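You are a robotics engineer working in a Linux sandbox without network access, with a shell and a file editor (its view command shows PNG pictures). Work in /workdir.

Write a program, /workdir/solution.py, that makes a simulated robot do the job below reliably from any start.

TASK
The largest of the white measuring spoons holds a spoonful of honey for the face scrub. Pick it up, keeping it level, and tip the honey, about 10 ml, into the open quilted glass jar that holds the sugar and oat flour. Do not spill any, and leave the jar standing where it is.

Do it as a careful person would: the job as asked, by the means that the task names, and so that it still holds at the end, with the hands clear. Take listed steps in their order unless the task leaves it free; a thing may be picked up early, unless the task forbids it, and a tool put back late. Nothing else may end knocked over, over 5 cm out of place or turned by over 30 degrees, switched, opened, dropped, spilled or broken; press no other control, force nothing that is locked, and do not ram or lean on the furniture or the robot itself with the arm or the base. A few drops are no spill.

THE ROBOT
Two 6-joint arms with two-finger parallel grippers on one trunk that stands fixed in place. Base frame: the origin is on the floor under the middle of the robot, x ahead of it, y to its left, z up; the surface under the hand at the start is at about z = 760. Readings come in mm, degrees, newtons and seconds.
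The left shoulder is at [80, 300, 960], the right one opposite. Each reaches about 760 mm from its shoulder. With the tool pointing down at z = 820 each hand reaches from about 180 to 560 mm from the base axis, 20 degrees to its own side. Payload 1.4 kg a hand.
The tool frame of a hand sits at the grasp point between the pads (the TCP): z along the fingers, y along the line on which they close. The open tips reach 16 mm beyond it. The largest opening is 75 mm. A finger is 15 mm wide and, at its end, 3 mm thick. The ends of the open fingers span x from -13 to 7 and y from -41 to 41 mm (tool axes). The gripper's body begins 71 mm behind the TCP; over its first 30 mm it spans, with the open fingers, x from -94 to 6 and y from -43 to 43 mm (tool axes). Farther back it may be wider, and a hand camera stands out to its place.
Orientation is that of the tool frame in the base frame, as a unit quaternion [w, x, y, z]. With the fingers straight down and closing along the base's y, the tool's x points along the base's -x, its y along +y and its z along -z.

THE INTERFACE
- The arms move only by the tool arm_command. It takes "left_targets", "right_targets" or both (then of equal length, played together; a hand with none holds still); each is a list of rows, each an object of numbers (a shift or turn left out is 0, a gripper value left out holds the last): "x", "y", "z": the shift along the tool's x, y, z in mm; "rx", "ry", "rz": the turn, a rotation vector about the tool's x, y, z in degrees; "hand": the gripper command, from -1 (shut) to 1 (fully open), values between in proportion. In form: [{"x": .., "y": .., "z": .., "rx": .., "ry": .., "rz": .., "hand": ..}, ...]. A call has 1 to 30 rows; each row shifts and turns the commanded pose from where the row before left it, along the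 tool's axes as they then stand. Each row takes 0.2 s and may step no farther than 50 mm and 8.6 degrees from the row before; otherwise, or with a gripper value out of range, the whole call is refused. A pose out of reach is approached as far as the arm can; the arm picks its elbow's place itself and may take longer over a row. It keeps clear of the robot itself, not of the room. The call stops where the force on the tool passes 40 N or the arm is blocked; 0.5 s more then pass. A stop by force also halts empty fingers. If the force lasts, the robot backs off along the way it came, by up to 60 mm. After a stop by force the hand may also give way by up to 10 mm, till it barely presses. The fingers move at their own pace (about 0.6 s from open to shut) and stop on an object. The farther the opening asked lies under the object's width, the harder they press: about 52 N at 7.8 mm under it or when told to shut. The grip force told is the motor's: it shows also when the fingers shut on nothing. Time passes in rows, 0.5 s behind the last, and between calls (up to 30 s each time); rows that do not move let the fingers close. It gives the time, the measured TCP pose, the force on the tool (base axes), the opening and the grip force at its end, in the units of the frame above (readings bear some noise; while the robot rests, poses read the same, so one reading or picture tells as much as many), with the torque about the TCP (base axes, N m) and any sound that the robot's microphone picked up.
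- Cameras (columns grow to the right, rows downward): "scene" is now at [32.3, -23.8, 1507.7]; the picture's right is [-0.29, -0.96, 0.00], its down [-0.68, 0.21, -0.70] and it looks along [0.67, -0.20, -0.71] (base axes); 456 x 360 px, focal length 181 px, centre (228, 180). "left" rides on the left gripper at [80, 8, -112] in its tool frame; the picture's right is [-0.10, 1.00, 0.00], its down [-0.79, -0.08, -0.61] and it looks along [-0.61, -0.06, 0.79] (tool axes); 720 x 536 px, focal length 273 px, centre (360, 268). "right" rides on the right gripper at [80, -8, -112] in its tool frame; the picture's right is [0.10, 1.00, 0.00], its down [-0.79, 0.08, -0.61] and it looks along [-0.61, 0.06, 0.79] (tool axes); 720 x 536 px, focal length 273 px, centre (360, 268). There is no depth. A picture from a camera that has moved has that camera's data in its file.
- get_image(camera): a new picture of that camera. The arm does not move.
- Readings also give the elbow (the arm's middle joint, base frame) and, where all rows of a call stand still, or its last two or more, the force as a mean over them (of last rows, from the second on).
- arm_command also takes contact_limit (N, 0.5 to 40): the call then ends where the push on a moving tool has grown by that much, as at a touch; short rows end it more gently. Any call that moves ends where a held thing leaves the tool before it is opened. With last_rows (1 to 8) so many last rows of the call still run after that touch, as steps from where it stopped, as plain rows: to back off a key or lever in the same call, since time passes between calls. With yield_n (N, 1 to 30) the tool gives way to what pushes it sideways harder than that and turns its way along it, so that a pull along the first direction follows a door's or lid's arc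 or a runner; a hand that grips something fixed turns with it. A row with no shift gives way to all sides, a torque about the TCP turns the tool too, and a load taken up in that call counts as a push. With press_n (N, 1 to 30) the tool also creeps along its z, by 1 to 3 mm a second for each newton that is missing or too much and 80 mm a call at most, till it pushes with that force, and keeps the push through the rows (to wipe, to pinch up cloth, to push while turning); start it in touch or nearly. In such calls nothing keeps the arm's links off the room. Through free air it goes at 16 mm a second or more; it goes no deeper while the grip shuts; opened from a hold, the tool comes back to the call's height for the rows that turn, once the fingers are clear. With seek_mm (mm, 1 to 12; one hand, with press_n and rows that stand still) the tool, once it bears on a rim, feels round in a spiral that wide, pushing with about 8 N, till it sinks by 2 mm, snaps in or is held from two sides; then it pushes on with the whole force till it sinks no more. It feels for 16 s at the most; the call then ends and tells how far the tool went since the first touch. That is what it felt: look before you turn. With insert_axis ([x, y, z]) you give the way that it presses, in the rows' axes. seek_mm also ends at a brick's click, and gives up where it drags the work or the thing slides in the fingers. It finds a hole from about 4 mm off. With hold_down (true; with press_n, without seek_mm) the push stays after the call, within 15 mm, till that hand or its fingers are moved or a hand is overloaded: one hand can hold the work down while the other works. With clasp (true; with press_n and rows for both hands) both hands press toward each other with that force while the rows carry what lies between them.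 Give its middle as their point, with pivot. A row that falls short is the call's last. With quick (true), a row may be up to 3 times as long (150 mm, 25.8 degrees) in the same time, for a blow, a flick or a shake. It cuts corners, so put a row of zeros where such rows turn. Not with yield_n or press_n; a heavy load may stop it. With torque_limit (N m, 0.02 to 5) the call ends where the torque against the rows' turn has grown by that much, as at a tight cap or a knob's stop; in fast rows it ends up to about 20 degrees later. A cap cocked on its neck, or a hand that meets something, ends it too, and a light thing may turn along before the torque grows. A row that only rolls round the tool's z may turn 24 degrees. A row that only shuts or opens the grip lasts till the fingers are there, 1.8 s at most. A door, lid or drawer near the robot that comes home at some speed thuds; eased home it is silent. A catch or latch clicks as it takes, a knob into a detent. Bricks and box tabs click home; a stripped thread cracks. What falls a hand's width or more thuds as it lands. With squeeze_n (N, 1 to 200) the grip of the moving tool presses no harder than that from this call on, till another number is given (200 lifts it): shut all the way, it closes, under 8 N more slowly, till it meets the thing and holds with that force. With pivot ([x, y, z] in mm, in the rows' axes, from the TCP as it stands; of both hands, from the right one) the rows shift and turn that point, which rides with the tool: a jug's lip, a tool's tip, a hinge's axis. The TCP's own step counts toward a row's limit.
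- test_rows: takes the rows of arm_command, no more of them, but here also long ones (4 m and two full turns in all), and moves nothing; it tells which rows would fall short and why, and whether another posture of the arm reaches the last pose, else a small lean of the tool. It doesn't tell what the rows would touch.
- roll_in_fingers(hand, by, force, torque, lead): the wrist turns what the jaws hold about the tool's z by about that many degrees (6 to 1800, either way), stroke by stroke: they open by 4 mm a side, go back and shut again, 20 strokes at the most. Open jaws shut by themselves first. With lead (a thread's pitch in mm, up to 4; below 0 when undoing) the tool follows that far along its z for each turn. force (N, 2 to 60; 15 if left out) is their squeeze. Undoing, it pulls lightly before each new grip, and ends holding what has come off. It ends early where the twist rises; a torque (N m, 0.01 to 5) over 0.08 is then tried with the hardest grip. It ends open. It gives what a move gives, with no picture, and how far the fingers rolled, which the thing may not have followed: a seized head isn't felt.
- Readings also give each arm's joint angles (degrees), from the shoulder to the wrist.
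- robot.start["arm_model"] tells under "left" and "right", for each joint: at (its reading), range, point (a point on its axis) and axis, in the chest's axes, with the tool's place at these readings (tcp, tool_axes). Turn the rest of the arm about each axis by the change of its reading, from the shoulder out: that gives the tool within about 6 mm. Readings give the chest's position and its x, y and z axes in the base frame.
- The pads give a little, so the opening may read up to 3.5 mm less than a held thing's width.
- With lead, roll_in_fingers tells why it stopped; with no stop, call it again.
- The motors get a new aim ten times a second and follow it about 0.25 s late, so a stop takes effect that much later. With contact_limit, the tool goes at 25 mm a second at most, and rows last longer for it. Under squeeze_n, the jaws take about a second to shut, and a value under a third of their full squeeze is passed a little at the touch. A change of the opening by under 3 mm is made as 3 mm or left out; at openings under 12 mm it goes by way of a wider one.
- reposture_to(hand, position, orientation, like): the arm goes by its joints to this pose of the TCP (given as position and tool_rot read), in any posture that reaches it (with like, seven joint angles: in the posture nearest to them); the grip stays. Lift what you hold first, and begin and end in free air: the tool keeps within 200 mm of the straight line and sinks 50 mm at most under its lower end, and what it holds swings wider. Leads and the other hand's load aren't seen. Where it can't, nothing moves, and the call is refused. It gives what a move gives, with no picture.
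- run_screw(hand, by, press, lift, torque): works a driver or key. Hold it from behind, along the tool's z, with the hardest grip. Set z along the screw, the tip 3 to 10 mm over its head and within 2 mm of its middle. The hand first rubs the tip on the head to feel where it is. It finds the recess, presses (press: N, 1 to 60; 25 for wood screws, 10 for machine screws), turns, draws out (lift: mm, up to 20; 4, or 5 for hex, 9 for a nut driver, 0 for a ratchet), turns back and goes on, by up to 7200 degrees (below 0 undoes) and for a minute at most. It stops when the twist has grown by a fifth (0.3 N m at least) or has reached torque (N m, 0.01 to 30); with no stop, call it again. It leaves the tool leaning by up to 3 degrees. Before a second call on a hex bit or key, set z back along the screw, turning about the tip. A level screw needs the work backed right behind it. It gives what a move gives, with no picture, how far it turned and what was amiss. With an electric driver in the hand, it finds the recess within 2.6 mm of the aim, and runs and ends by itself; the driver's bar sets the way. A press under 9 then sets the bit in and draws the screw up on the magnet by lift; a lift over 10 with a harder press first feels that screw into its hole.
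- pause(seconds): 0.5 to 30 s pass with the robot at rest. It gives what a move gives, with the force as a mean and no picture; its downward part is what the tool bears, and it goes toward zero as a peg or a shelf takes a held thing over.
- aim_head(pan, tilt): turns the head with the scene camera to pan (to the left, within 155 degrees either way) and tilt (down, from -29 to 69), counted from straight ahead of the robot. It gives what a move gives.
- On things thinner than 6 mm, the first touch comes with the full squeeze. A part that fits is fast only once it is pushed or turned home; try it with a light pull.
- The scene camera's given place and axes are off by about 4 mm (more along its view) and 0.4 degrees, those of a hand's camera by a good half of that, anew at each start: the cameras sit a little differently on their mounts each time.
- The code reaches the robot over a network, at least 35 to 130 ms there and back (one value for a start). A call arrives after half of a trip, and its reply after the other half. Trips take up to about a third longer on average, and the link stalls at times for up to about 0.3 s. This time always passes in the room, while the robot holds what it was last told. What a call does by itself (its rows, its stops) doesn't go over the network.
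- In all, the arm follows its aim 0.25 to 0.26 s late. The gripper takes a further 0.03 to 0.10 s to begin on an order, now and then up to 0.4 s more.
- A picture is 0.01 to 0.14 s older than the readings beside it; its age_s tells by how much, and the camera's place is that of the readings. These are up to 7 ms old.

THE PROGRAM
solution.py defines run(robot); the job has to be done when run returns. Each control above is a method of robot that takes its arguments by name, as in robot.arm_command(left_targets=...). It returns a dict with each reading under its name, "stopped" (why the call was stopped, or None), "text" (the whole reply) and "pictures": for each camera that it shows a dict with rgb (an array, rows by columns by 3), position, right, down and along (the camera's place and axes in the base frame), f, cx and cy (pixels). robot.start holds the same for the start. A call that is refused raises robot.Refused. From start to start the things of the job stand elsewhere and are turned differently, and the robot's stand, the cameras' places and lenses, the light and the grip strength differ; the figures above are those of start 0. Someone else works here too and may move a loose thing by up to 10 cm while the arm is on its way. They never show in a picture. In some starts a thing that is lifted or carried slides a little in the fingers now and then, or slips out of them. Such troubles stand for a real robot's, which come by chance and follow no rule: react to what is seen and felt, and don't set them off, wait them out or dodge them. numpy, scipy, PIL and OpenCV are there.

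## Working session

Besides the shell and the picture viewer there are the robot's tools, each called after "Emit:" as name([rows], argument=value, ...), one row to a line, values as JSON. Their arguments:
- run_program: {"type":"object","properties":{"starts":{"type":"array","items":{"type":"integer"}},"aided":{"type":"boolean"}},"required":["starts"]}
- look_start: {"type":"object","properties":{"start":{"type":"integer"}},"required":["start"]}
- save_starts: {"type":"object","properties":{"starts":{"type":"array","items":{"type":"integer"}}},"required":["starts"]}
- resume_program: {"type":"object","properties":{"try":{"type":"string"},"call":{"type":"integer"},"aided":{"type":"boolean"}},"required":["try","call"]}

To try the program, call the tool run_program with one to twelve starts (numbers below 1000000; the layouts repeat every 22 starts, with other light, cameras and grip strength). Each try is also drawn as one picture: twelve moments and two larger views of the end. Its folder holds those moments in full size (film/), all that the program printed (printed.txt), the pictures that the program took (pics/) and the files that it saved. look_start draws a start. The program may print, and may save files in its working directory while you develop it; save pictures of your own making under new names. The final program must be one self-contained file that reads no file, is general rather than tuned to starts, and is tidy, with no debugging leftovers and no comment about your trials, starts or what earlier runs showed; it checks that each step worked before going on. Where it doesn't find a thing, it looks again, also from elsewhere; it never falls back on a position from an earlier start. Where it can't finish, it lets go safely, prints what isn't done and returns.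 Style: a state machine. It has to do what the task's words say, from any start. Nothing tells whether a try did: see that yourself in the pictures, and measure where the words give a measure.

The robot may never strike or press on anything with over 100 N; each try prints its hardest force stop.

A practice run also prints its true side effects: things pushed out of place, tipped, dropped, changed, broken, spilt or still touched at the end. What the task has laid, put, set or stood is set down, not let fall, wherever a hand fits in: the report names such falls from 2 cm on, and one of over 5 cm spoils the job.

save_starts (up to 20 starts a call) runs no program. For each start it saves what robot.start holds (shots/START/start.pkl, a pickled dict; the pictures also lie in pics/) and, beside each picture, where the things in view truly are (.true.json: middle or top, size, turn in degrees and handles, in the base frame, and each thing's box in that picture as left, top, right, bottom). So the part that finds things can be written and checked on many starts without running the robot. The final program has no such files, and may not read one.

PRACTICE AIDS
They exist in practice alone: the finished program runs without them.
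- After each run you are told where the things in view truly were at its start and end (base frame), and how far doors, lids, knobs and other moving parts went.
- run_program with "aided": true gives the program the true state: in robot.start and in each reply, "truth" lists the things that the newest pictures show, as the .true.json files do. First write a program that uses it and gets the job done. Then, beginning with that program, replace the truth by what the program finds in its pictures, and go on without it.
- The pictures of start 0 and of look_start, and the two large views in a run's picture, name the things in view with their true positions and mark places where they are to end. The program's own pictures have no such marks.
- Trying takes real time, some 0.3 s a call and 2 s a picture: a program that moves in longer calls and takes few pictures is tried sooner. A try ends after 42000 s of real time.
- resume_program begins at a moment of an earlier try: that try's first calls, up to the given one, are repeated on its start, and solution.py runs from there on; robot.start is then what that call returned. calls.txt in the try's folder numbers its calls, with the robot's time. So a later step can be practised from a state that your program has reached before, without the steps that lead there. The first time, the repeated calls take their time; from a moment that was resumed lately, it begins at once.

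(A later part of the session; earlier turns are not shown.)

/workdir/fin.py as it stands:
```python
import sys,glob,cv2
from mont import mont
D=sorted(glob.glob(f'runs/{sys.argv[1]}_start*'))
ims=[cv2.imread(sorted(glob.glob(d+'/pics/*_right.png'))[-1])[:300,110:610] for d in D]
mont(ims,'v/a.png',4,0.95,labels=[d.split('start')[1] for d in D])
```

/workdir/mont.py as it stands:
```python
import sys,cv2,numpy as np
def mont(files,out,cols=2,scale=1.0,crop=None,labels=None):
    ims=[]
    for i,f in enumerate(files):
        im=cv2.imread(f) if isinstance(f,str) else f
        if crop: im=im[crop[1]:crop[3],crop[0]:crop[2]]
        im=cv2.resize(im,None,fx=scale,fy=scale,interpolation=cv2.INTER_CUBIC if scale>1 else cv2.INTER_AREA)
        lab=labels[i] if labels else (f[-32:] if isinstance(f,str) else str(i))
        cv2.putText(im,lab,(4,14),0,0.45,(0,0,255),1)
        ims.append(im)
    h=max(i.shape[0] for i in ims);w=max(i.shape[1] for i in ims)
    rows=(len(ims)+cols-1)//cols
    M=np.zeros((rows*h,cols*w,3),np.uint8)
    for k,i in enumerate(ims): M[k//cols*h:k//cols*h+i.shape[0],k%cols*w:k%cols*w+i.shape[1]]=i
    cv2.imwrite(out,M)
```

View /workdir/v/a.png

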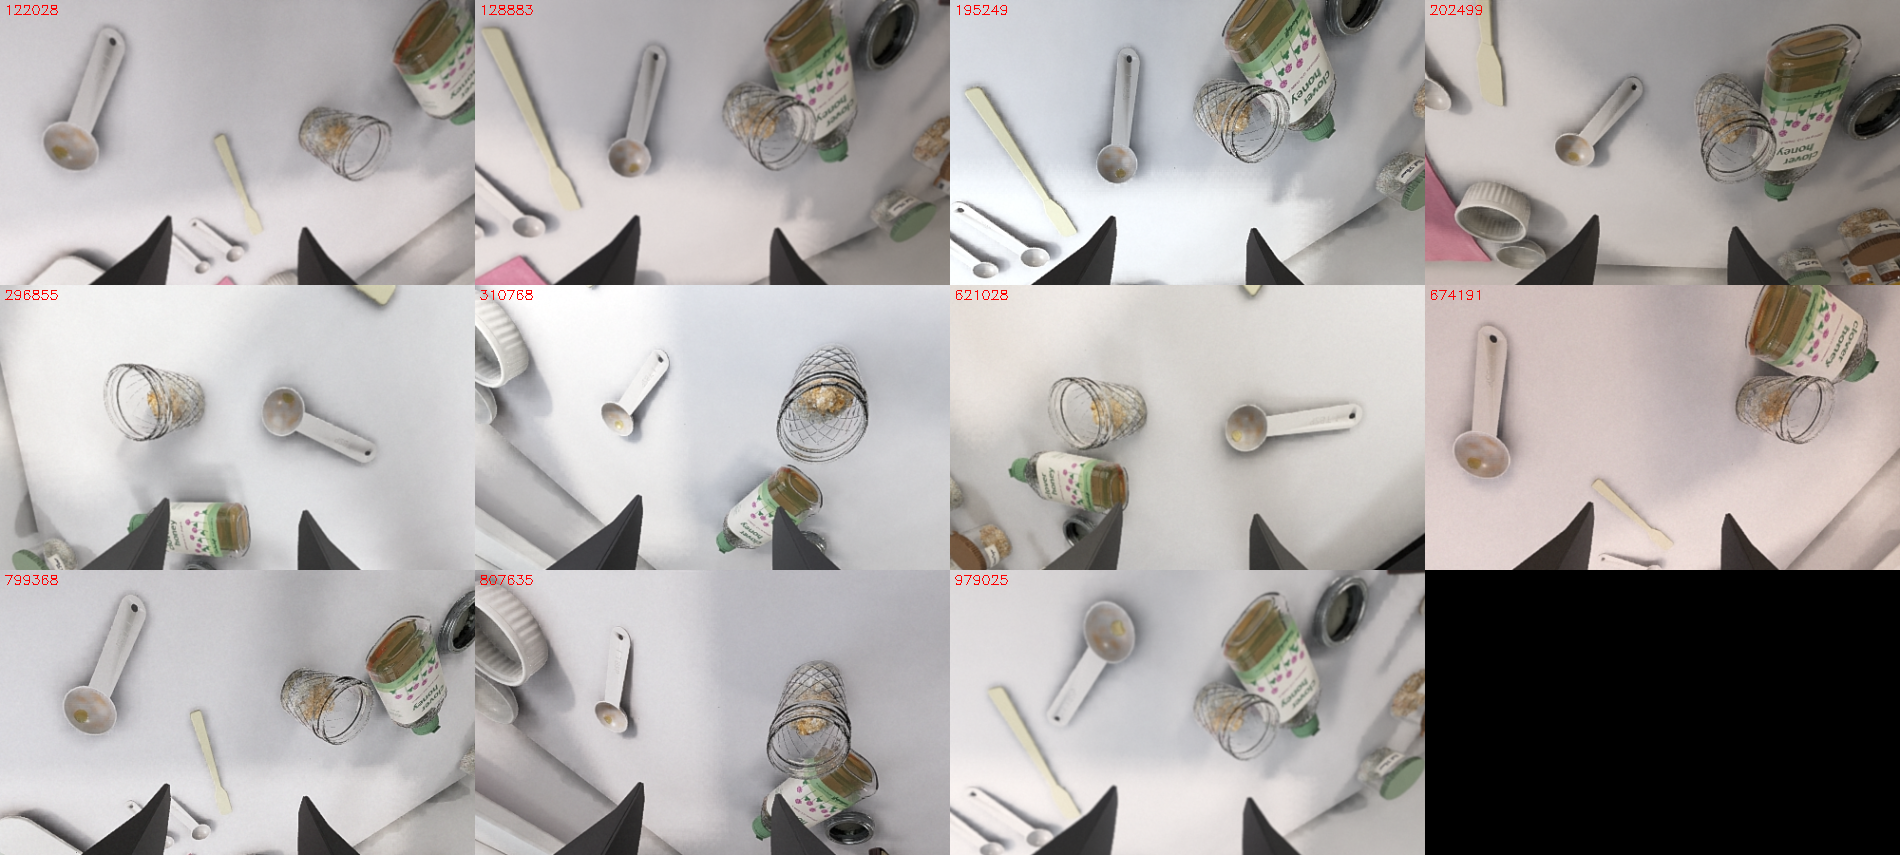

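Emit:
run_program(starts=[458152,902968,843802,87524,751605,109432,110831,215385,878092,756590,521743])

```text
start 458152: the program ran to its end; ended at 326 s after 134 calls; force stops 0; side effects: none; picture: runs/026_start458152/film.png
truly, at the start (base frame, mm): large measuring spoon middle [537.0, -147.0, 769.0], turned 3.0 degrees; quilted glass jar middle [561.0, -49.0, 811.0], turned -90.0 degrees; vanilla cap middle [510.0, 245.0, 858.0], turned -78.0 degrees; vanilla extract bottle middle [510.0, 245.0, 811.0], turned -78.0 degrees; mixing spatula middle [520.0, -275.0, 762.0], turned -12.0 degrees; lavender oil bottle middle [585.0, 315.0, 800.0], turned -80.0 degrees; medium measuring spoon middle [559.0, -350.0, 766.0], turned 7.0 degrees; small measuring spoon middle [541.0, -399.0, 765.0], turned -2.0 degrees; metal screw band middle [535.0, 149.0, 768.0], turned -60.0 degrees; flat metal lid middle [535.0, 148.0, 761.0], turned -76.0 degrees; gift jar lid middle [505.0, 500.0, 811.0], turned -90.0 degrees; small gift jar middle [505.0, 500.0, 788.0], turned -90.0 degrees; honey bottle middle [566.0, 41.0, 788.0], turned -66.0 degrees; kitchen scale middle [525.0, -575.0, 769.0], turned -90.0 degrees; brown sugar tub lid middle [735.0, 335.0, 832.0], turned -76.0 degrees; eucalyptus oil bottle middle [465.0, 625.0, 800.0], turned -70.0 degrees
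truly, at the end (base frame, mm): large measuring spoon middle [454.0, -153.0, 769.0], turned -1.0 degrees; quilted glass jar middle [561.0, -49.0, 811.0], turned -90.0 degrees; vanilla cap middle [510.0, 245.0, 858.0], turned -78.0 degrees; vanilla extract bottle middle [510.0, 245.0, 811.0], turned -78.0 degrees; lavender oil bottle middle [585.0, 315.0, 800.0], turned -80.0 degrees; metal screw band middle [535.0, 149.0, 768.0], turned -60.0 degrees; flat metal lid middle [535.0, 148.0, 761.0], turned -76.0 degrees; gift jar lid middle [505.0, 500.0, 811.0], turned -90.0 degrees; mixing spatula middle [520.0, -275.0, 762.0], turned -12.0 degrees; small gift jar middle [505.0, 500.0, 788.0], turned -90.0 degrees; honey bottle middle [566.0, 41.0, 788.0], turned -66.0 degrees; medium measuring spoon middle [559.0, -350.0, 766.0], turned 7.0 degrees; small measuring spoon middle [541.0, -399.0, 765.0], turned -2.0 degrees; brown sugar tub lid middle [735.0, 335.0, 832.0], turned -76.0 degrees; honey cap middle [643.0, 75.0, 788.0], turned -66.0 degrees; eucalyptus oil bottle middle [465.0, 625.0, 800.0], turned -70.0 degrees
truly, parts that move: honey flip lid turns from 0 (shut) to 165 (open) degrees: 0 at the start, 0 to 0 on the way, 0 at the end
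Trouble in lift: stopped in row 8 (right hand): the held thing left the tool; the commanded pose is now the measured one
Trouble in lift: stopped in row 6 (right hand): the held thing left the tool; the commanded pose is now the measured one
Trouble in lift: stopped in row 14 (right hand): the held thing left the tool; the commanded pose is now the measured one
Done: the honey is in the jar.

start 902968: the program ran to its end; ended at 154 s after 59 calls; force stops 0; side effects: none; picture: runs/026_start902968/film.png
truly, at the start (base frame, mm): large measuring spoon middle [451.0, -85.0, 769.0], turned -10.0 degrees; quilted glass jar middle [561.0, 1.0, 811.0], turned -90.0 degrees; vanilla cap middle [510.0, 295.0, 858.0], turned -78.0 degrees; vanilla extract bottle middle [510.0, 295.0, 811.0], turned -78.0 degrees; mixing spatula middle [520.0, -225.0, 762.0], turned -12.0 degrees; small measuring spoon middle [541.0, -349.0, 765.0], turned -2.0 degrees; medium measuring spoon middle [559.0, -300.0, 766.0], turned 7.0 degrees; metal screw band middle [535.0, 199.0, 768.0], turned -60.0 degrees; flat metal lid middle [535.0, 198.0, 761.0], turned -76.0 degrees; lavender oil bottle middle [585.0, 365.0, 800.0], turned -80.0 degrees; gift jar lid middle [505.0, 550.0, 811.0], turned -90.0 degrees; honey bottle middle [566.0, 91.0, 788.0], turned -66.0 degrees; kitchen scale middle [525.0, -525.0, 769.0], turned -90.0 degrees; small gift jar middle [505.0, 550.0, 788.0], turned -90.0 degrees; kitchen scale tare button middle [439.0, -580.0, 779.0], slid to -0.0 (shut 0.0, open 2.0); brown sugar tub lid middle [735.0, 385.0, 832.0], turned -76.0 degrees
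truly, at the end (base frame, mm): large measuring spoon middle [449.0, -85.0, 769.0], turned -11.0 degrees; quilted glass jar middle [561.0, 1.0, 811.0], turned -90.0 degrees; vanilla cap middle [510.0, 295.0, 858.0], turned -78.0 degrees; vanilla extract bottle middle [510.0, 295.0, 811.0], turned -78.0 degrees; metal screw band middle [535.0, 199.0, 768.0], turned -60.0 degrees; flat metal lid middle [535.0, 198.0, 761.0], turned -76.0 degrees; lavender oil bottle middle [585.0, 365.0, 800.0], turned -80.0 degrees; mixing spatula middle [520.0, -225.0, 762.0], turned -12.0 degrees; honey bottle middle [566.0, 91.0, 788.0], turned -66.0 degrees; gift jar lid middle [505.0, 550.0, 811.0], turned -90.0 degrees; small gift jar middle [505.0, 550.0, 788.0], turned -90.0 degrees; medium measuring spoon middle [559.0, -300.0, 766.0], turned 7.0 degrees; honey cap middle [643.0, 125.0, 788.0], turned -66.0 degrees; honey flip lid middle [655.0, 130.0, 789.0], turned to 0.0 degrees (shut 0.0, open 165.0); small measuring spoon middle [541.0, -349.0, 765.0], turned -2.0 degrees; brown sugar tub lid middle [735.0, 385.0, 832.0], turned -76.0 degrees
truly, parts that move: kitchen scale tare button slides from 0 (shut) to 2 (open) mm: -0 at the start, -0 to -0 on the way, -0 at the end; honey flip lid turns from 0 (shut) to 165 (open) degrees: 0 at the start, 0 to 0 on the way, 0 at the end
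Done: the honey is in the jar.

start 843802: the program ran to its end; ended at 153 s after 57 calls; force stops 0; side effects: none; picture: runs/026_start843802/film.png
truly, at the start (base frame, mm): large measuring spoon middle [508.0, -116.0, 769.0], turned 18.0 degrees; quilted glass jar middle [511.0, 1.0, 811.0], turned -90.0 degrees; vanilla cap middle [460.0, 295.0, 858.0], turned -78.0 degrees; vanilla extract bottle middle [460.0, 295.0, 811.0], turned -78.0 degrees; small measuring spoon middle [491.0, -349.0, 765.0], turned -2.0 degrees; mixing spatula middle [470.0, -225.0, 762.0], turned -12.0 degrees; lid middle [535.0, 365.0, 834.0], turned -80.0 degrees; medium measuring spoon middle [509.0, -300.0, 766.0], turned 7.0 degrees; lid middle [500.0, 435.0, 834.0], turned -105.0 degrees; metal screw band middle [485.0, 199.0, 768.0], turned -60.0 degrees; lavender oil bottle middle [535.0, 365.0, 800.0], turned -80.0 degrees; flat metal lid middle [485.0, 198.0, 761.0], turned -76.0 degrees; tea tree oil bottle middle [500.0, 435.0, 800.0], turned -105.0 degrees; honey bottle middle [516.0, 91.0, 788.0], turned -66.0 degrees; kitchen scale middle [475.0, -525.0, 769.0], turned -90.0 degrees; gift jar lid middle [455.0, 550.0, 811.0], turned -90.0 degrees
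truly, at the end (base frame, mm): large measuring spoon middle [508.0, -116.0, 769.0], turned 18.0 degrees; quilted glass jar middle [511.0, 1.0, 811.0], turned -90.0 degrees; vanilla cap middle [460.0, 295.0, 858.0], turned -78.0 degrees; vanilla extract bottle middle [460.0, 295.0, 811.0], turned -78.0 degrees; lid middle [535.0, 365.0, 834.0], turned -80.0 degrees; lid middle [500.0, 435.0, 834.0], turned -105.0 degrees; metal screw band middle [485.0, 199.0, 768.0], turned -60.0 degrees; lavender oil bottle middle [535.0, 365.0, 800.0], turned -80.0 degrees; flat metal lid middle [485.0, 198.0, 761.0], turned -76.0 degrees; tea tree oil bottle middle [500.0, 435.0, 800.0], turned -105.0 degrees; mixing spatula middle [470.0, -225.0, 762.0], turned -12.0 degrees; honey bottle middle [516.0, 91.0, 788.0], turned -66.0 degrees; gift jar lid middle [455.0, 550.0, 811.0], turned -90.0 degrees; small gift jar middle [455.0, 550.0, 788.0], turned -90.0 degrees; medium measuring spoon middle [509.0, -300.0, 766.0], turned 7.0 degrees; honey cap middle [593.0, 125.0, 788.0], turned -66.0 degrees
truly, parts that move: honey flip lid turns from 0 (shut) to 165 (open) degrees: 0 at the start, 0 to 0 on the way, 0 at the end
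Done: the honey is in the jar.

start 87524: the program ran to its end; ended at 286 s after 112 calls; force stops 0; side effects: none; picture: runs/026_start87524/film.png
truly, at the start (base frame, mm): large measuring spoon middle [653.0, -70.0, 769.0], turned -148.0 degrees; quilted glass jar middle [611.0, 51.0, 811.0], turned -90.0 degrees; vanilla extract bottle middle [560.0, 345.0, 811.0], turned -78.0 degrees; metal screw band middle [585.0, 249.0, 768.0], turned -60.0 degrees; small measuring spoon middle [591.0, -299.0, 765.0], turned -2.0 degrees; flat metal lid middle [585.0, 248.0, 761.0], turned -76.0 degrees; mixing spatula middle [570.0, -175.0, 762.0], turned -12.0 degrees; medium measuring spoon middle [609.0, -250.0, 766.0], turned 7.0 degrees; kitchen scale tare button middle [489.0, -530.0, 779.0], slid to -0.0 (shut 0.0, open 2.0); kitchen scale middle [575.0, -475.0, 769.0], turned -90.0 degrees; lid middle [600.0, 485.0, 834.0], turned -105.0 degrees; honey bottle middle [616.0, 141.0, 788.0], turned -66.0 degrees; tea tree oil bottle middle [600.0, 485.0, 800.0], turned -105.0 degrees; honey cap middle [693.0, 175.0, 788.0], turned -66.0 degrees; honey flip lid middle [705.0, 180.0, 789.0], turned to 0.0 degrees (shut 0.0, open 165.0); gift jar lid middle [555.0, 600.0, 811.0], turned -90.0 degrees
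truly, at the end (base frame, mm): large measuring spoon middle [444.0, -117.0, 769.0], turned 100.0 degrees; quilted glass jar middle [611.0, 51.0, 811.0], turned -90.0 degrees; vanilla extract bottle middle [560.0, 345.0, 811.0], turned -78.0 degrees; metal screw band middle [585.0, 249.0, 768.0], turned -60.0 degrees; flat metal lid middle [585.0, 248.0, 761.0], turned -76.0 degrees; mixing spatula middle [570.0, -175.0, 762.0], turned -12.0 degrees; honey bottle middle [616.0, 141.0, 788.0], turned -66.0 degrees; lid middle [600.0, 485.0, 834.0], turned -105.0 degrees; medium measuring spoon middle [609.0, -250.0, 766.0], turned 7.0 degrees; tea tree oil bottle middle [600.0, 485.0, 800.0], turned -105.0 degrees; small measuring spoon middle [591.0, -299.0, 765.0], turned -2.0 degrees; honey cap middle [693.0, 175.0, 788.0], turned -66.0 degrees; honey flip lid middle [705.0, 180.0, 789.0], turned to 0.0 degrees (shut 0.0, open 165.0); gift jar lid middle [555.0, 600.0, 811.0], turned -90.0 degrees; small gift jar middle [555.0, 600.0, 788.0], turned -90.0 degrees; ramekin middle [815.0, -230.0, 783.0], turned -90.0 degrees
truly, parts that move: kitchen scale tare button slides from 0 (shut) to 2 (open) mm: -0 at the start, -0 to -0 on the way, -0 at the end; honey flip lid turns from 0 (shut) to 165 (open) degrees: 0 at the start, 0 to 0 on the way, 0 at the end
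Trouble in fetch: stopped in row 4 (right hand): the held thing left the tool; the commanded pose is now the measured one
Done: the honey is in the jar.

start 751605: the program ran to its end; ended at 152 s after 59 calls; force stops 0; side effects: none; picture: runs/026_start751605/film.png
truly, at the start (base frame, mm): large measuring spoon middle [518.0, -147.0, 769.0], turned -3.0 degrees; quilted glass jar middle [561.0, -49.0, 811.0], turned -90.0 degrees; vanilla cap middle [510.0, 245.0, 858.0], turned -78.0 degrees; vanilla extract bottle middle [510.0, 245.0, 811.0], turned -78.0 degrees; mixing spatula middle [520.0, -275.0, 762.0], turned -12.0 degrees; lid middle [550.0, 385.0, 834.0], turned -105.0 degrees; lid middle [585.0, 315.0, 834.0], turned -80.0 degrees; tea tree oil bottle middle [550.0, 385.0, 800.0], turned -105.0 degrees; lavender oil bottle middle [585.0, 315.0, 800.0], turned -80.0 degrees; medium measuring spoon middle [559.0, -350.0, 766.0], turned 7.0 degrees; small measuring spoon middle [541.0, -399.0, 765.0], turned -2.0 degrees; metal screw band middle [535.0, 149.0, 768.0], turned -60.0 degrees; gift jar lid middle [505.0, 500.0, 811.0], turned -90.0 degrees; flat metal lid middle [535.0, 148.0, 761.0], turned -76.0 degrees; small gift jar middle [505.0, 500.0, 788.0], turned -90.0 degrees; honey bottle middle [566.0, 41.0, 788.0], turned -66.0 degrees
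truly, at the end (base frame, mm): large measuring spoon middle [515.0, -147.0, 769.0], turned -3.0 degrees; quilted glass jar middle [561.0, -49.0, 811.0], turned -90.0 degrees; vanilla cap middle [510.0, 245.0, 858.0], turned -78.0 degrees; vanilla extract bottle middle [510.0, 245.0, 811.0], turned -78.0 degrees; lid middle [550.0, 385.0, 834.0], turned -105.0 degrees; lid middle [585.0, 315.0, 834.0], turned -80.0 degrees; tea tree oil bottle middle [550.0, 385.0, 800.0], turned -105.0 degrees; lavender oil bottle middle [585.0, 315.0, 800.0], turned -80.0 degrees; metal screw band middle [535.0, 149.0, 768.0], turned -60.0 degrees; gift jar lid middle [505.0, 500.0, 811.0], turned -90.0 degrees; flat metal lid middle [535.0, 148.0, 761.0], turned -76.0 degrees; small gift jar middle [505.0, 500.0, 788.0], turned -90.0 degrees; mixing spatula middle [520.0, -275.0, 762.0], turned -12.0 degrees; honey bottle middle [566.0, 41.0, 788.0], turned -66.0 degrees; medium measuring spoon middle [559.0, -350.0, 766.0], turned 7.0 degrees; small measuring spoon middle [541.0, -399.0, 765.0], turned -2.0 degrees
truly, parts that move: honey flip lid turns from 0 (shut) to 165 (open) degrees: 0 at the start, 0 to 0 on the way, 0 at the end
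Done: the honey is in the jar.

start 109432: the program ran to its end; ended at 266 s after 107 calls; force stops 0; side effects: none; picture: runs/026_start109432/film.png
truly, at the start (base frame, mm): large measuring spoon middle [690.0, -70.0, 769.0], turned 126.0 degrees; quilted glass jar middle [513.0, -85.0, 811.0], turned 168.0 degrees; vanilla cap middle [510.0, 345.0, 858.0], turned -78.0 degrees; vanilla extract bottle middle [510.0, 345.0, 811.0], turned -78.0 degrees; metal screw band middle [535.0, 249.0, 768.0], turned -60.0 degrees; small measuring spoon middle [541.0, -299.0, 765.0], turned -2.0 degrees; flat metal lid middle [535.0, 248.0, 761.0], turned -76.0 degrees; medium measuring spoon middle [559.0, -250.0, 766.0], turned 7.0 degrees; mixing spatula middle [520.0, -175.0, 762.0], turned -12.0 degrees; lid middle [550.0, 485.0, 834.0], turned -105.0 degrees; kitchen scale middle [525.0, -475.0, 769.0], turned -90.0 degrees; honey bottle middle [566.0, 141.0, 788.0], turned -66.0 degrees; tea tree oil bottle middle [550.0, 485.0, 800.0], turned -105.0 degrees; kitchen scale tare button middle [439.0, -530.0, 779.0], slid to -0.0 (shut 0.0, open 2.0); honey cap middle [643.0, 175.0, 788.0], turned -66.0 degrees; honey flip lid middle [655.0, 180.0, 789.0], turned to 0.0 degrees (shut 0.0, open 165.0)
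truly, at the end (base frame, mm): large measuring spoon middle [361.0, -11.0, 769.0], turned 53.0 degrees; quilted glass jar middle [513.0, -85.0, 811.0], turned 168.0 degrees; vanilla cap middle [510.0, 345.0, 858.0], turned -78.0 degrees; vanilla extract bottle middle [510.0, 345.0, 811.0], turned -78.0 degrees; metal screw band middle [535.0, 249.0, 768.0], turned -60.0 degrees; flat metal lid middle [535.0, 248.0, 761.0], turned -76.0 degrees; lavender oil bottle middle [585.0, 415.0, 800.0], turned -80.0 degrees; lid middle [550.0, 485.0, 834.0], turned -105.0 degrees; honey bottle middle [566.0, 141.0, 788.0], turned -66.0 degrees; tea tree oil bottle middle [550.0, 485.0, 800.0], turned -105.0 degrees; mixing spatula middle [520.0, -175.0, 762.0], turned -12.0 degrees; gift jar lid middle [505.0, 600.0, 811.0], turned -90.0 degrees; small gift jar middle [505.0, 600.0, 788.0], turned -90.0 degrees; brown sugar tub middle [735.0, 435.0, 798.0], turned -76.0 degrees; white sugar tub lid middle [705.0, 575.0, 832.0], turned -96.0 degrees; white sugar tub middle [705.0, 575.0, 798.0], turned -96.0 degrees
truly, parts that move: kitchen scale tare button slides from 0 (shut) to 2 (open) mm: -0 at the start, -0 to -0 on the way, -0 at the end; honey flip lid turns from 0 (shut) to 165 (open) degrees: 0 at the start, 0 to 0 on the way, 0 at the end
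Done: the honey is in the jar.

start 110831: the program ran to its end; ended at 142 s after 53 calls; force stops 0; side effects: none; picture: runs/026_start110831/film.png
truly, at the start (base frame, mm): large measuring spoon middle [618.0, -96.0, 769.0], turned 19.0 degrees; quilted glass jar middle [454.0, -40.0, 811.0], turned -168.0 degrees; vanilla cap middle [510.0, 295.0, 858.0], turned -78.0 degrees; vanilla extract bottle middle [510.0, 295.0, 811.0], turned -78.0 degrees; mixing spatula middle [520.0, -225.0, 762.0], turned -12.0 degrees; small measuring spoon middle [541.0, -349.0, 765.0], turned -2.0 degrees; medium measuring spoon middle [559.0, -300.0, 766.0], turned 7.0 degrees; metal screw band middle [535.0, 199.0, 768.0], turned -60.0 degrees; flat metal lid middle [535.0, 198.0, 761.0], turned -76.0 degrees; lavender oil bottle middle [585.0, 365.0, 800.0], turned -80.0 degrees; honey bottle middle [566.0, 91.0, 788.0], turned -66.0 degrees; kitchen scale middle [525.0, -525.0, 769.0], turned -90.0 degrees; gift jar lid middle [505.0, 550.0, 811.0], turned -90.0 degrees; small gift jar middle [505.0, 550.0, 788.0], turned -90.0 degrees; kitchen scale tare button middle [439.0, -580.0, 779.0], slid to -0.0 (shut 0.0, open 2.0); honey cap middle [643.0, 125.0, 788.0], turned -66.0 degrees
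truly, at the end (base frame, mm): large measuring spoon middle [609.0, -100.0, 769.0], turned 18.0 degrees; quilted glass jar middle [454.0, -40.0, 811.0], turned -168.0 degrees; vanilla cap middle [510.0, 295.0, 858.0], turned -78.0 degrees; vanilla extract bottle middle [510.0, 295.0, 811.0], turned -78.0 degrees; metal screw band middle [535.0, 199.0, 768.0], turned -60.0 degrees; flat metal lid middle [535.0, 198.0, 761.0], turned -76.0 degrees; lavender oil bottle middle [585.0, 365.0, 800.0], turned -80.0 degrees; honey bottle middle [566.0, 91.0, 788.0], turned -66.0 degrees; mixing spatula middle [520.0, -225.0, 762.0], turned -12.0 degrees; gift jar lid middle [505.0, 550.0, 811.0], turned -90.0 degrees; small gift jar middle [505.0, 550.0, 788.0], turned -90.0 degrees; honey cap middle [643.0, 125.0, 788.0], turned -66.0 degrees; honey flip lid middle [655.0, 130.0, 789.0], turned to 0.0 degrees (shut 0.0, open 165.0); medium measuring spoon middle [559.0, -300.0, 766.0], turned 7.0 degrees; brown sugar tub lid middle [735.0, 385.0, 832.0], turned -76.0 degrees; brown sugar tub middle [735.0, 385.0, 798.0], turned -76.0 degrees
truly, parts that move: kitchen scale tare button slides from 0 (shut) to 2 (open) mm: -0 at the start, -0 to -0 on the way, -0 at the end; honey flip lid turns from 0 (shut) to 165 (open) degrees: 0 at the start, 0 to 0 on the way, 0 at the end
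Done: the honey is in the jar.

start 215385: the program ran to its end; ended at 212 s after 86 calls; force stops 0; side effects: none; picture: runs/026_start215385/film.png
truly, at the start (base frame, mm): large measuring spoon middle [655.0, -138.0, 769.0], turned 99.0 degrees; quilted glass jar middle [455.0, -138.0, 811.0], turned 62.0 degrees; vanilla cap middle [510.0, 245.0, 858.0], turned -78.0 degrees; vanilla extract bottle middle [510.0, 245.0, 811.0], turned -78.0 degrees; mixing spatula middle [520.0, -275.0, 762.0], turned -12.0 degrees; tea tree oil bottle middle [550.0, 385.0, 800.0], turned -105.0 degrees; lavender oil bottle middle [585.0, 315.0, 800.0], turned -80.0 degrees; medium measuring spoon middle [559.0, -350.0, 766.0], turned 7.0 degrees; metal screw band middle [535.0, 149.0, 768.0], turned -60.0 degrees; flat metal lid middle [535.0, 148.0, 761.0], turned -76.0 degrees; gift jar lid middle [505.0, 500.0, 811.0], turned -90.0 degrees; small gift jar middle [505.0, 500.0, 788.0], turned -90.0 degrees; honey bottle middle [566.0, 41.0, 788.0], turned -66.0 degrees; kitchen scale middle [525.0, -575.0, 769.0], turned -90.0 degrees; brown sugar tub lid middle [735.0, 335.0, 832.0], turned -76.0 degrees; honey cap middle [643.0, 75.0, 788.0], turned -66.0 degrees
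truly, at the end (base frame, mm): large measuring spoon middle [337.0, -393.0, 769.0], turned 53.0 degrees; quilted glass jar middle [455.0, -138.0, 811.0], turned 62.0 degrees; vanilla cap middle [510.0, 245.0, 858.0], turned -78.0 degrees; vanilla extract bottle middle [510.0, 245.0, 811.0], turned -78.0 degrees; tea tree oil bottle middle [550.0, 385.0, 800.0], turned -105.0 degrees; lavender oil bottle middle [585.0, 315.0, 800.0], turned -80.0 degrees; metal screw band middle [535.0, 149.0, 768.0], turned -60.0 degrees; gift jar lid middle [505.0, 500.0, 811.0], turned -90.0 degrees; flat metal lid middle [535.0, 148.0, 761.0], turned -76.0 degrees; small gift jar middle [505.0, 500.0, 788.0], turned -90.0 degrees; mixing spatula middle [520.0, -275.0, 762.0], turned -12.0 degrees; medium measuring spoon middle [559.0, -350.0, 766.0], turned 7.0 degrees; small measuring spoon middle [541.0, -399.0, 765.0], turned -2.0 degrees; honey bottle middle [566.0, 41.0, 788.0], turned -66.0 degrees; brown sugar tub lid middle [735.0, 335.0, 832.0], turned -76.0 degrees; eucalyptus oil bottle middle [465.0, 625.0, 800.0], turned -70.0 degrees
truly, parts that move: honey flip lid turns from 0 (shut) to 165 (open) degrees: 0 at the start, 0 to 0 on the way, 0 at the end; kitchen scale tare button slides from 0 (shut) to 2 (open) mm: -0 at the start, -0 to -0 on the way, -0 at the end
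Done: the honey is in the jar.

start 878092: the program ran to its end; ended at 260 s after 109 calls; force stops 0; side effects: none; picture: runs/026_start878092/film.png
truly, at the start (base frame, mm): large measuring spoon middle [647.0, -7.0, 769.0], turned 137.0 degrees; quilted glass jar middle [511.0, 51.0, 811.0], turned -90.0 degrees; vanilla cap middle [460.0, 345.0, 858.0], turned -78.0 degrees; vanilla extract bottle middle [460.0, 345.0, 811.0], turned -78.0 degrees; small measuring spoon middle [491.0, -299.0, 765.0], turned -2.0 degrees; metal screw band middle [485.0, 249.0, 768.0], turned -60.0 degrees; flat metal lid middle [485.0, 248.0, 761.0], turned -76.0 degrees; medium measuring spoon middle [509.0, -250.0, 766.0], turned 7.0 degrees; mixing spatula middle [470.0, -175.0, 762.0], turned -12.0 degrees; honey bottle middle [516.0, 141.0, 788.0], turned -66.0 degrees; lid middle [500.0, 485.0, 834.0], turned -105.0 degrees; kitchen scale middle [475.0, -475.0, 769.0], turned -90.0 degrees; tea tree oil bottle middle [500.0, 485.0, 800.0], turned -105.0 degrees; kitchen scale tare button middle [389.0, -530.0, 779.0], slid to -0.0 (shut 0.0, open 2.0); honey cap middle [593.0, 175.0, 788.0], turned -66.0 degrees; gift jar lid middle [455.0, 600.0, 811.0], turned -90.0 degrees
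truly, at the end (base frame, mm): large measuring spoon middle [434.0, -96.0, 769.0], turned 17.0 degrees; quilted glass jar middle [511.0, 51.0, 811.0], turned -90.0 degrees; vanilla cap middle [460.0, 345.0, 858.0], turned -78.0 degrees; vanilla extract bottle middle [460.0, 345.0, 811.0], turned -78.0 degrees; metal screw band middle [485.0, 249.0, 768.0], turned -60.0 degrees; flat metal lid middle [485.0, 248.0, 761.0], turned -76.0 degrees; lid middle [535.0, 415.0, 834.0], turned -80.0 degrees; lavender oil bottle middle [535.0, 415.0, 800.0], turned -80.0 degrees; honey bottle middle [516.0, 141.0, 788.0], turned -66.0 degrees; lid middle [500.0, 485.0, 834.0], turned -105.0 degrees; tea tree oil bottle middle [500.0, 485.0, 800.0], turned -105.0 degrees; mixing spatula middle [470.0, -175.0, 762.0], turned -12.0 degrees; honey cap middle [593.0, 175.0, 788.0], turned -66.0 degrees; honey flip lid middle [605.0, 180.0, 789.0], turned to 0.0 degrees (shut 0.0, open 165.0); medium measuring spoon middle [509.0, -250.0, 766.0], turned 7.0 degrees; small measuring spoon middle [491.0, -299.0, 765.0], turned -2.0 degrees
truly, parts that move: kitchen scale tare button slides from 0 (shut) to 2 (open) mm: -0 at the start, -0 to -0 on the way, -0 at the end; honey flip lid turns from 0 (shut) to 165 (open) degrees: 0 at the start, 0 to 0 on the way, 0 at the end
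Done: the honey is in the jar.

start 756590: the program ran to its end; ended at 222 s after 95 calls; force stops 0; side effects: none; picture: runs/026_start756590/film.png
truly, at the start (base frame, mm): large measuring spoon middle [670.0, -202.0, 769.0], turned -144.0 degrees; quilted glass jar middle [511.0, -49.0, 811.0], turned -90.0 degrees; vanilla cap middle [460.0, 245.0, 858.0], turned -78.0 degrees; vanilla extract bottle middle [460.0, 245.0, 811.0], turned -78.0 degrees; mixing spatula middle [470.0, -275.0, 762.0], turned -12.0 degrees; lid middle [535.0, 315.0, 834.0], turned -80.0 degrees; tea tree oil bottle middle [500.0, 385.0, 800.0], turned -105.0 degrees; lavender oil bottle middle [535.0, 315.0, 800.0], turned -80.0 degrees; medium measuring spoon middle [509.0, -350.0, 766.0], turned 7.0 degrees; small measuring spoon middle [491.0, -399.0, 765.0], turned -2.0 degrees; metal screw band middle [485.0, 149.0, 768.0], turned -60.0 degrees; gift jar lid middle [455.0, 500.0, 811.0], turned -90.0 degrees; flat metal lid middle [485.0, 148.0, 761.0], turned -76.0 degrees; small gift jar middle [455.0, 500.0, 788.0], turned -90.0 degrees; brown sugar tub lid middle [685.0, 335.0, 832.0], turned -76.0 degrees; brown sugar tub middle [685.0, 335.0, 798.0], turned -76.0 degrees
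truly, at the end (base frame, mm): large measuring spoon middle [465.0, -166.0, 769.0], turned -53.0 degrees; quilted glass jar middle [511.0, -49.0, 811.0], turned -90.0 degrees; vanilla cap middle [460.0, 245.0, 858.0], turned -78.0 degrees; vanilla extract bottle middle [460.0, 245.0, 811.0], turned -78.0 degrees; lid middle [500.0, 385.0, 834.0], turned -105.0 degrees; lid middle [535.0, 315.0, 834.0], turned -80.0 degrees; tea tree oil bottle middle [500.0, 385.0, 800.0], turned -105.0 degrees; lavender oil bottle middle [535.0, 315.0, 800.0], turned -80.0 degrees; metal screw band middle [485.0, 149.0, 768.0], turned -60.0 degrees; gift jar lid middle [455.0, 500.0, 811.0], turned -90.0 degrees; flat metal lid middle [485.0, 148.0, 761.0], turned -76.0 degrees; small gift jar middle [455.0, 500.0, 788.0], turned -90.0 degrees; mixing spatula middle [470.0, -275.0, 762.0], turned -12.0 degrees; honey bottle middle [516.0, 41.0, 788.0], turned -66.0 degrees; brown sugar tub lid middle [685.0, 335.0, 832.0], turned -76.0 degrees; medium measuring spoon middle [509.0, -350.0, 766.0], turned 7.0 degrees
truly, parts that move: honey flip lid turns from 0 (shut) to 165 (open) degrees: 0 at the start, 0 to 0 on the way, 0 at the end
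Done: the honey is in the jar.

start 521743: the program ran to its end; ended at 227 s after 89 calls; force stops 0; side effects: none; picture: runs/026_start521743/film.png
truly, at the start (base frame, mm): large measuring spoon middle [689.0, -164.0, 769.0], turned -174.0 degrees; quilted glass jar middle [561.0, 1.0, 811.0], turned -90.0 degrees; vanilla cap middle [510.0, 295.0, 858.0], turned -78.0 degrees; vanilla extract bottle middle [510.0, 295.0, 811.0], turned -78.0 degrees; mixing spatula middle [520.0, -225.0, 762.0], turned -12.0 degrees; small measuring spoon middle [541.0, -349.0, 765.0], turned -2.0 degrees; medium measuring spoon middle [559.0, -300.0, 766.0], turned 7.0 degrees; metal screw band middle [535.0, 199.0, 768.0], turned -60.0 degrees; flat metal lid middle [535.0, 198.0, 761.0], turned -76.0 degrees; lavender oil bottle middle [585.0, 365.0, 800.0], turned -80.0 degrees; gift jar lid middle [505.0, 550.0, 811.0], turned -90.0 degrees; kitchen scale middle [525.0, -525.0, 769.0], turned -90.0 degrees; honey bottle middle [566.0, 91.0, 788.0], turned -66.0 degrees; small gift jar middle [505.0, 550.0, 788.0], turned -90.0 degrees; kitchen scale tare button middle [439.0, -580.0, 779.0], slid to -0.0 (shut 0.0, open 2.0); brown sugar tub lid middle [735.0, 385.0, 832.0], turned -76.0 degrees
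truly, at the end (base frame, mm): large measuring spoon middle [453.0, -104.0, 769.0], turned 112.0 degrees; quilted glass jar middle [561.0, 1.0, 811.0], turned -90.0 degrees; vanilla cap middle [510.0, 295.0, 858.0], turned -78.0 degrees; vanilla extract bottle middle [510.0, 295.0, 811.0], turned -78.0 degrees; lid middle [585.0, 365.0, 834.0], turned -80.0 degrees; metal screw band middle [535.0, 199.0, 768.0], turned -60.0 degrees; flat metal lid middle [535.0, 198.0, 761.0], turned -76.0 degrees; lavender oil bottle middle [585.0, 365.0, 800.0], turned -80.0 degrees; mixing spatula middle [520.0, -225.0, 762.0], turned -12.0 degrees; gift jar lid middle [505.0, 550.0, 811.0], turned -90.0 degrees; honey bottle middle [566.0, 91.0, 788.0], turned -66.0 degrees; small gift jar middle [505.0, 550.0, 788.0], turned -90.0 degrees; medium measuring spoon middle [559.0, -300.0, 766.0], turned 7.0 degrees; honey cap middle [643.0, 125.0, 788.0], turned -66.0 degrees; honey flip lid middle [655.0, 130.0, 789.0], turned to 0.0 degrees (shut 0.0, open 165.0); small measuring spoon middle [541.0, -349.0, 765.0], turned -2.0 degrees
truly, parts that move: kitchen scale tare button slides from 0 (shut) to 2 (open) mm: -0 at the start, -0 to -0 on the way, -0 at the end; honey flip lid turns from 0 (shut) to 165 (open) degrees: 0 at the start, 0 to 0 on the way, 0 at the end
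Done: the honey is in the jar.
```

```bash
cd /workdir && python3 fin.py 026 && md5sum solution.py sol.py && grep -c Trouble runs/02[56]_*/printed.txt | grep -v ':0'; grep -l "^Done" runs/02[56]_*/printed.txt | wc -l
```

```text
030f78bed347ad9bda8488bd3d924a79  solution.py
030f78bed347ad9bda8488bd3d924a79  sol.py
runs/025_start674191/printed.txt:1
runs/026_start458152/printed.txt:3
runs/026_start87524/printed.txt:1
22
```

View /workdir/v/a.png

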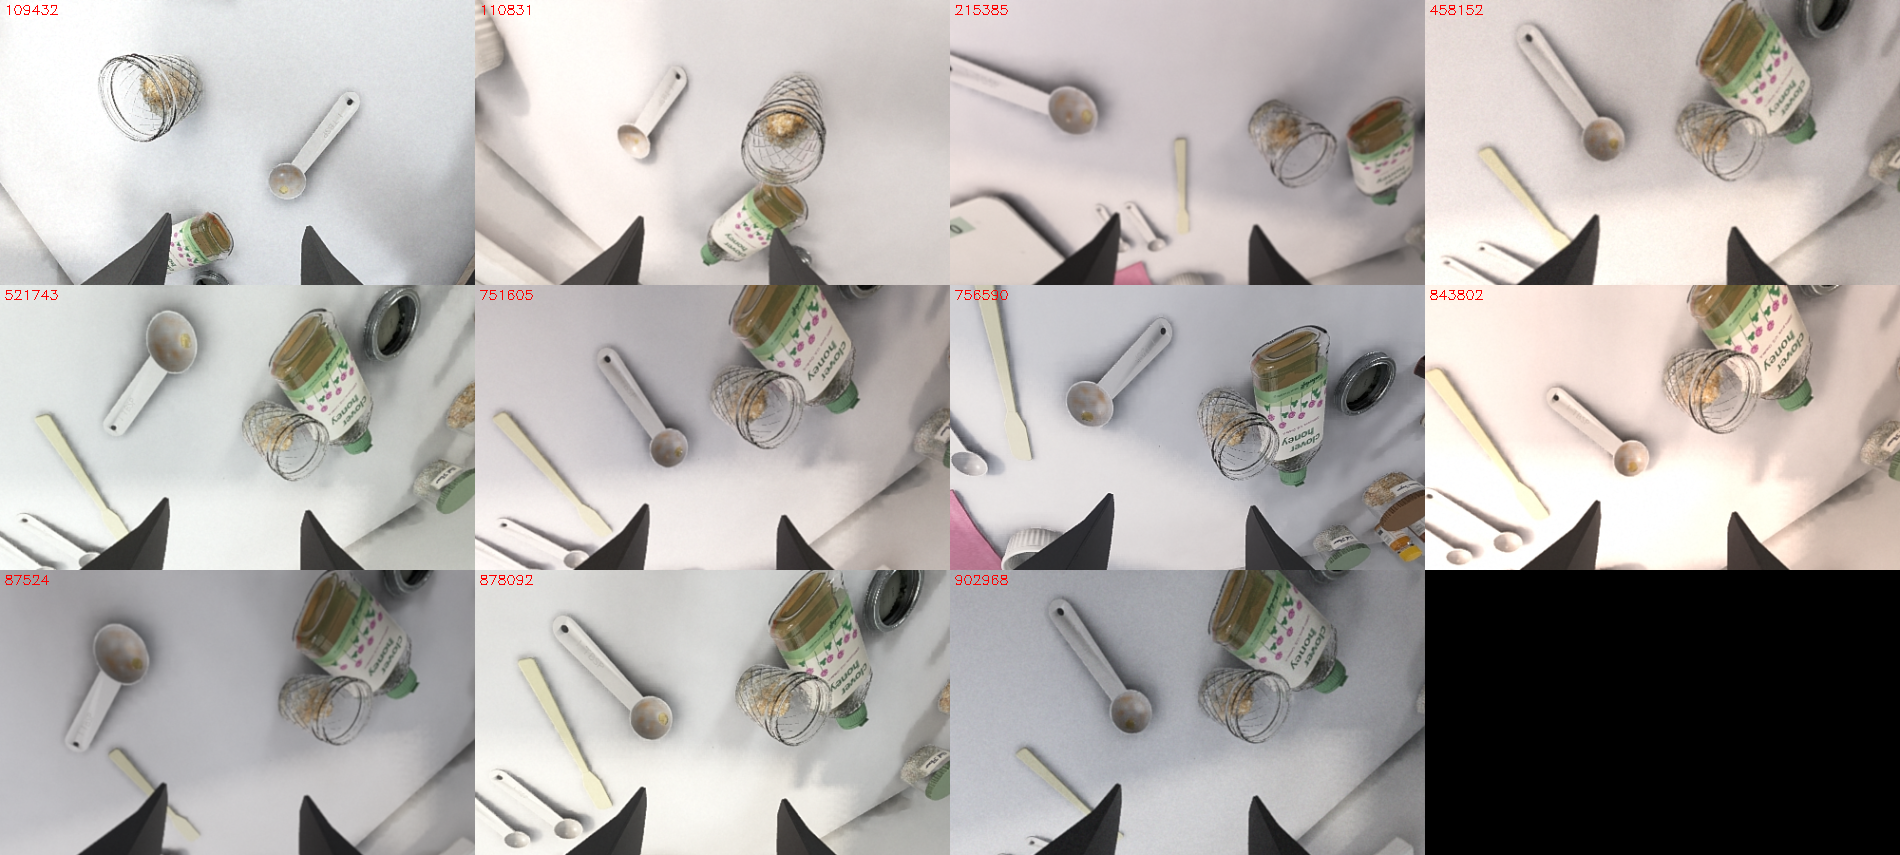

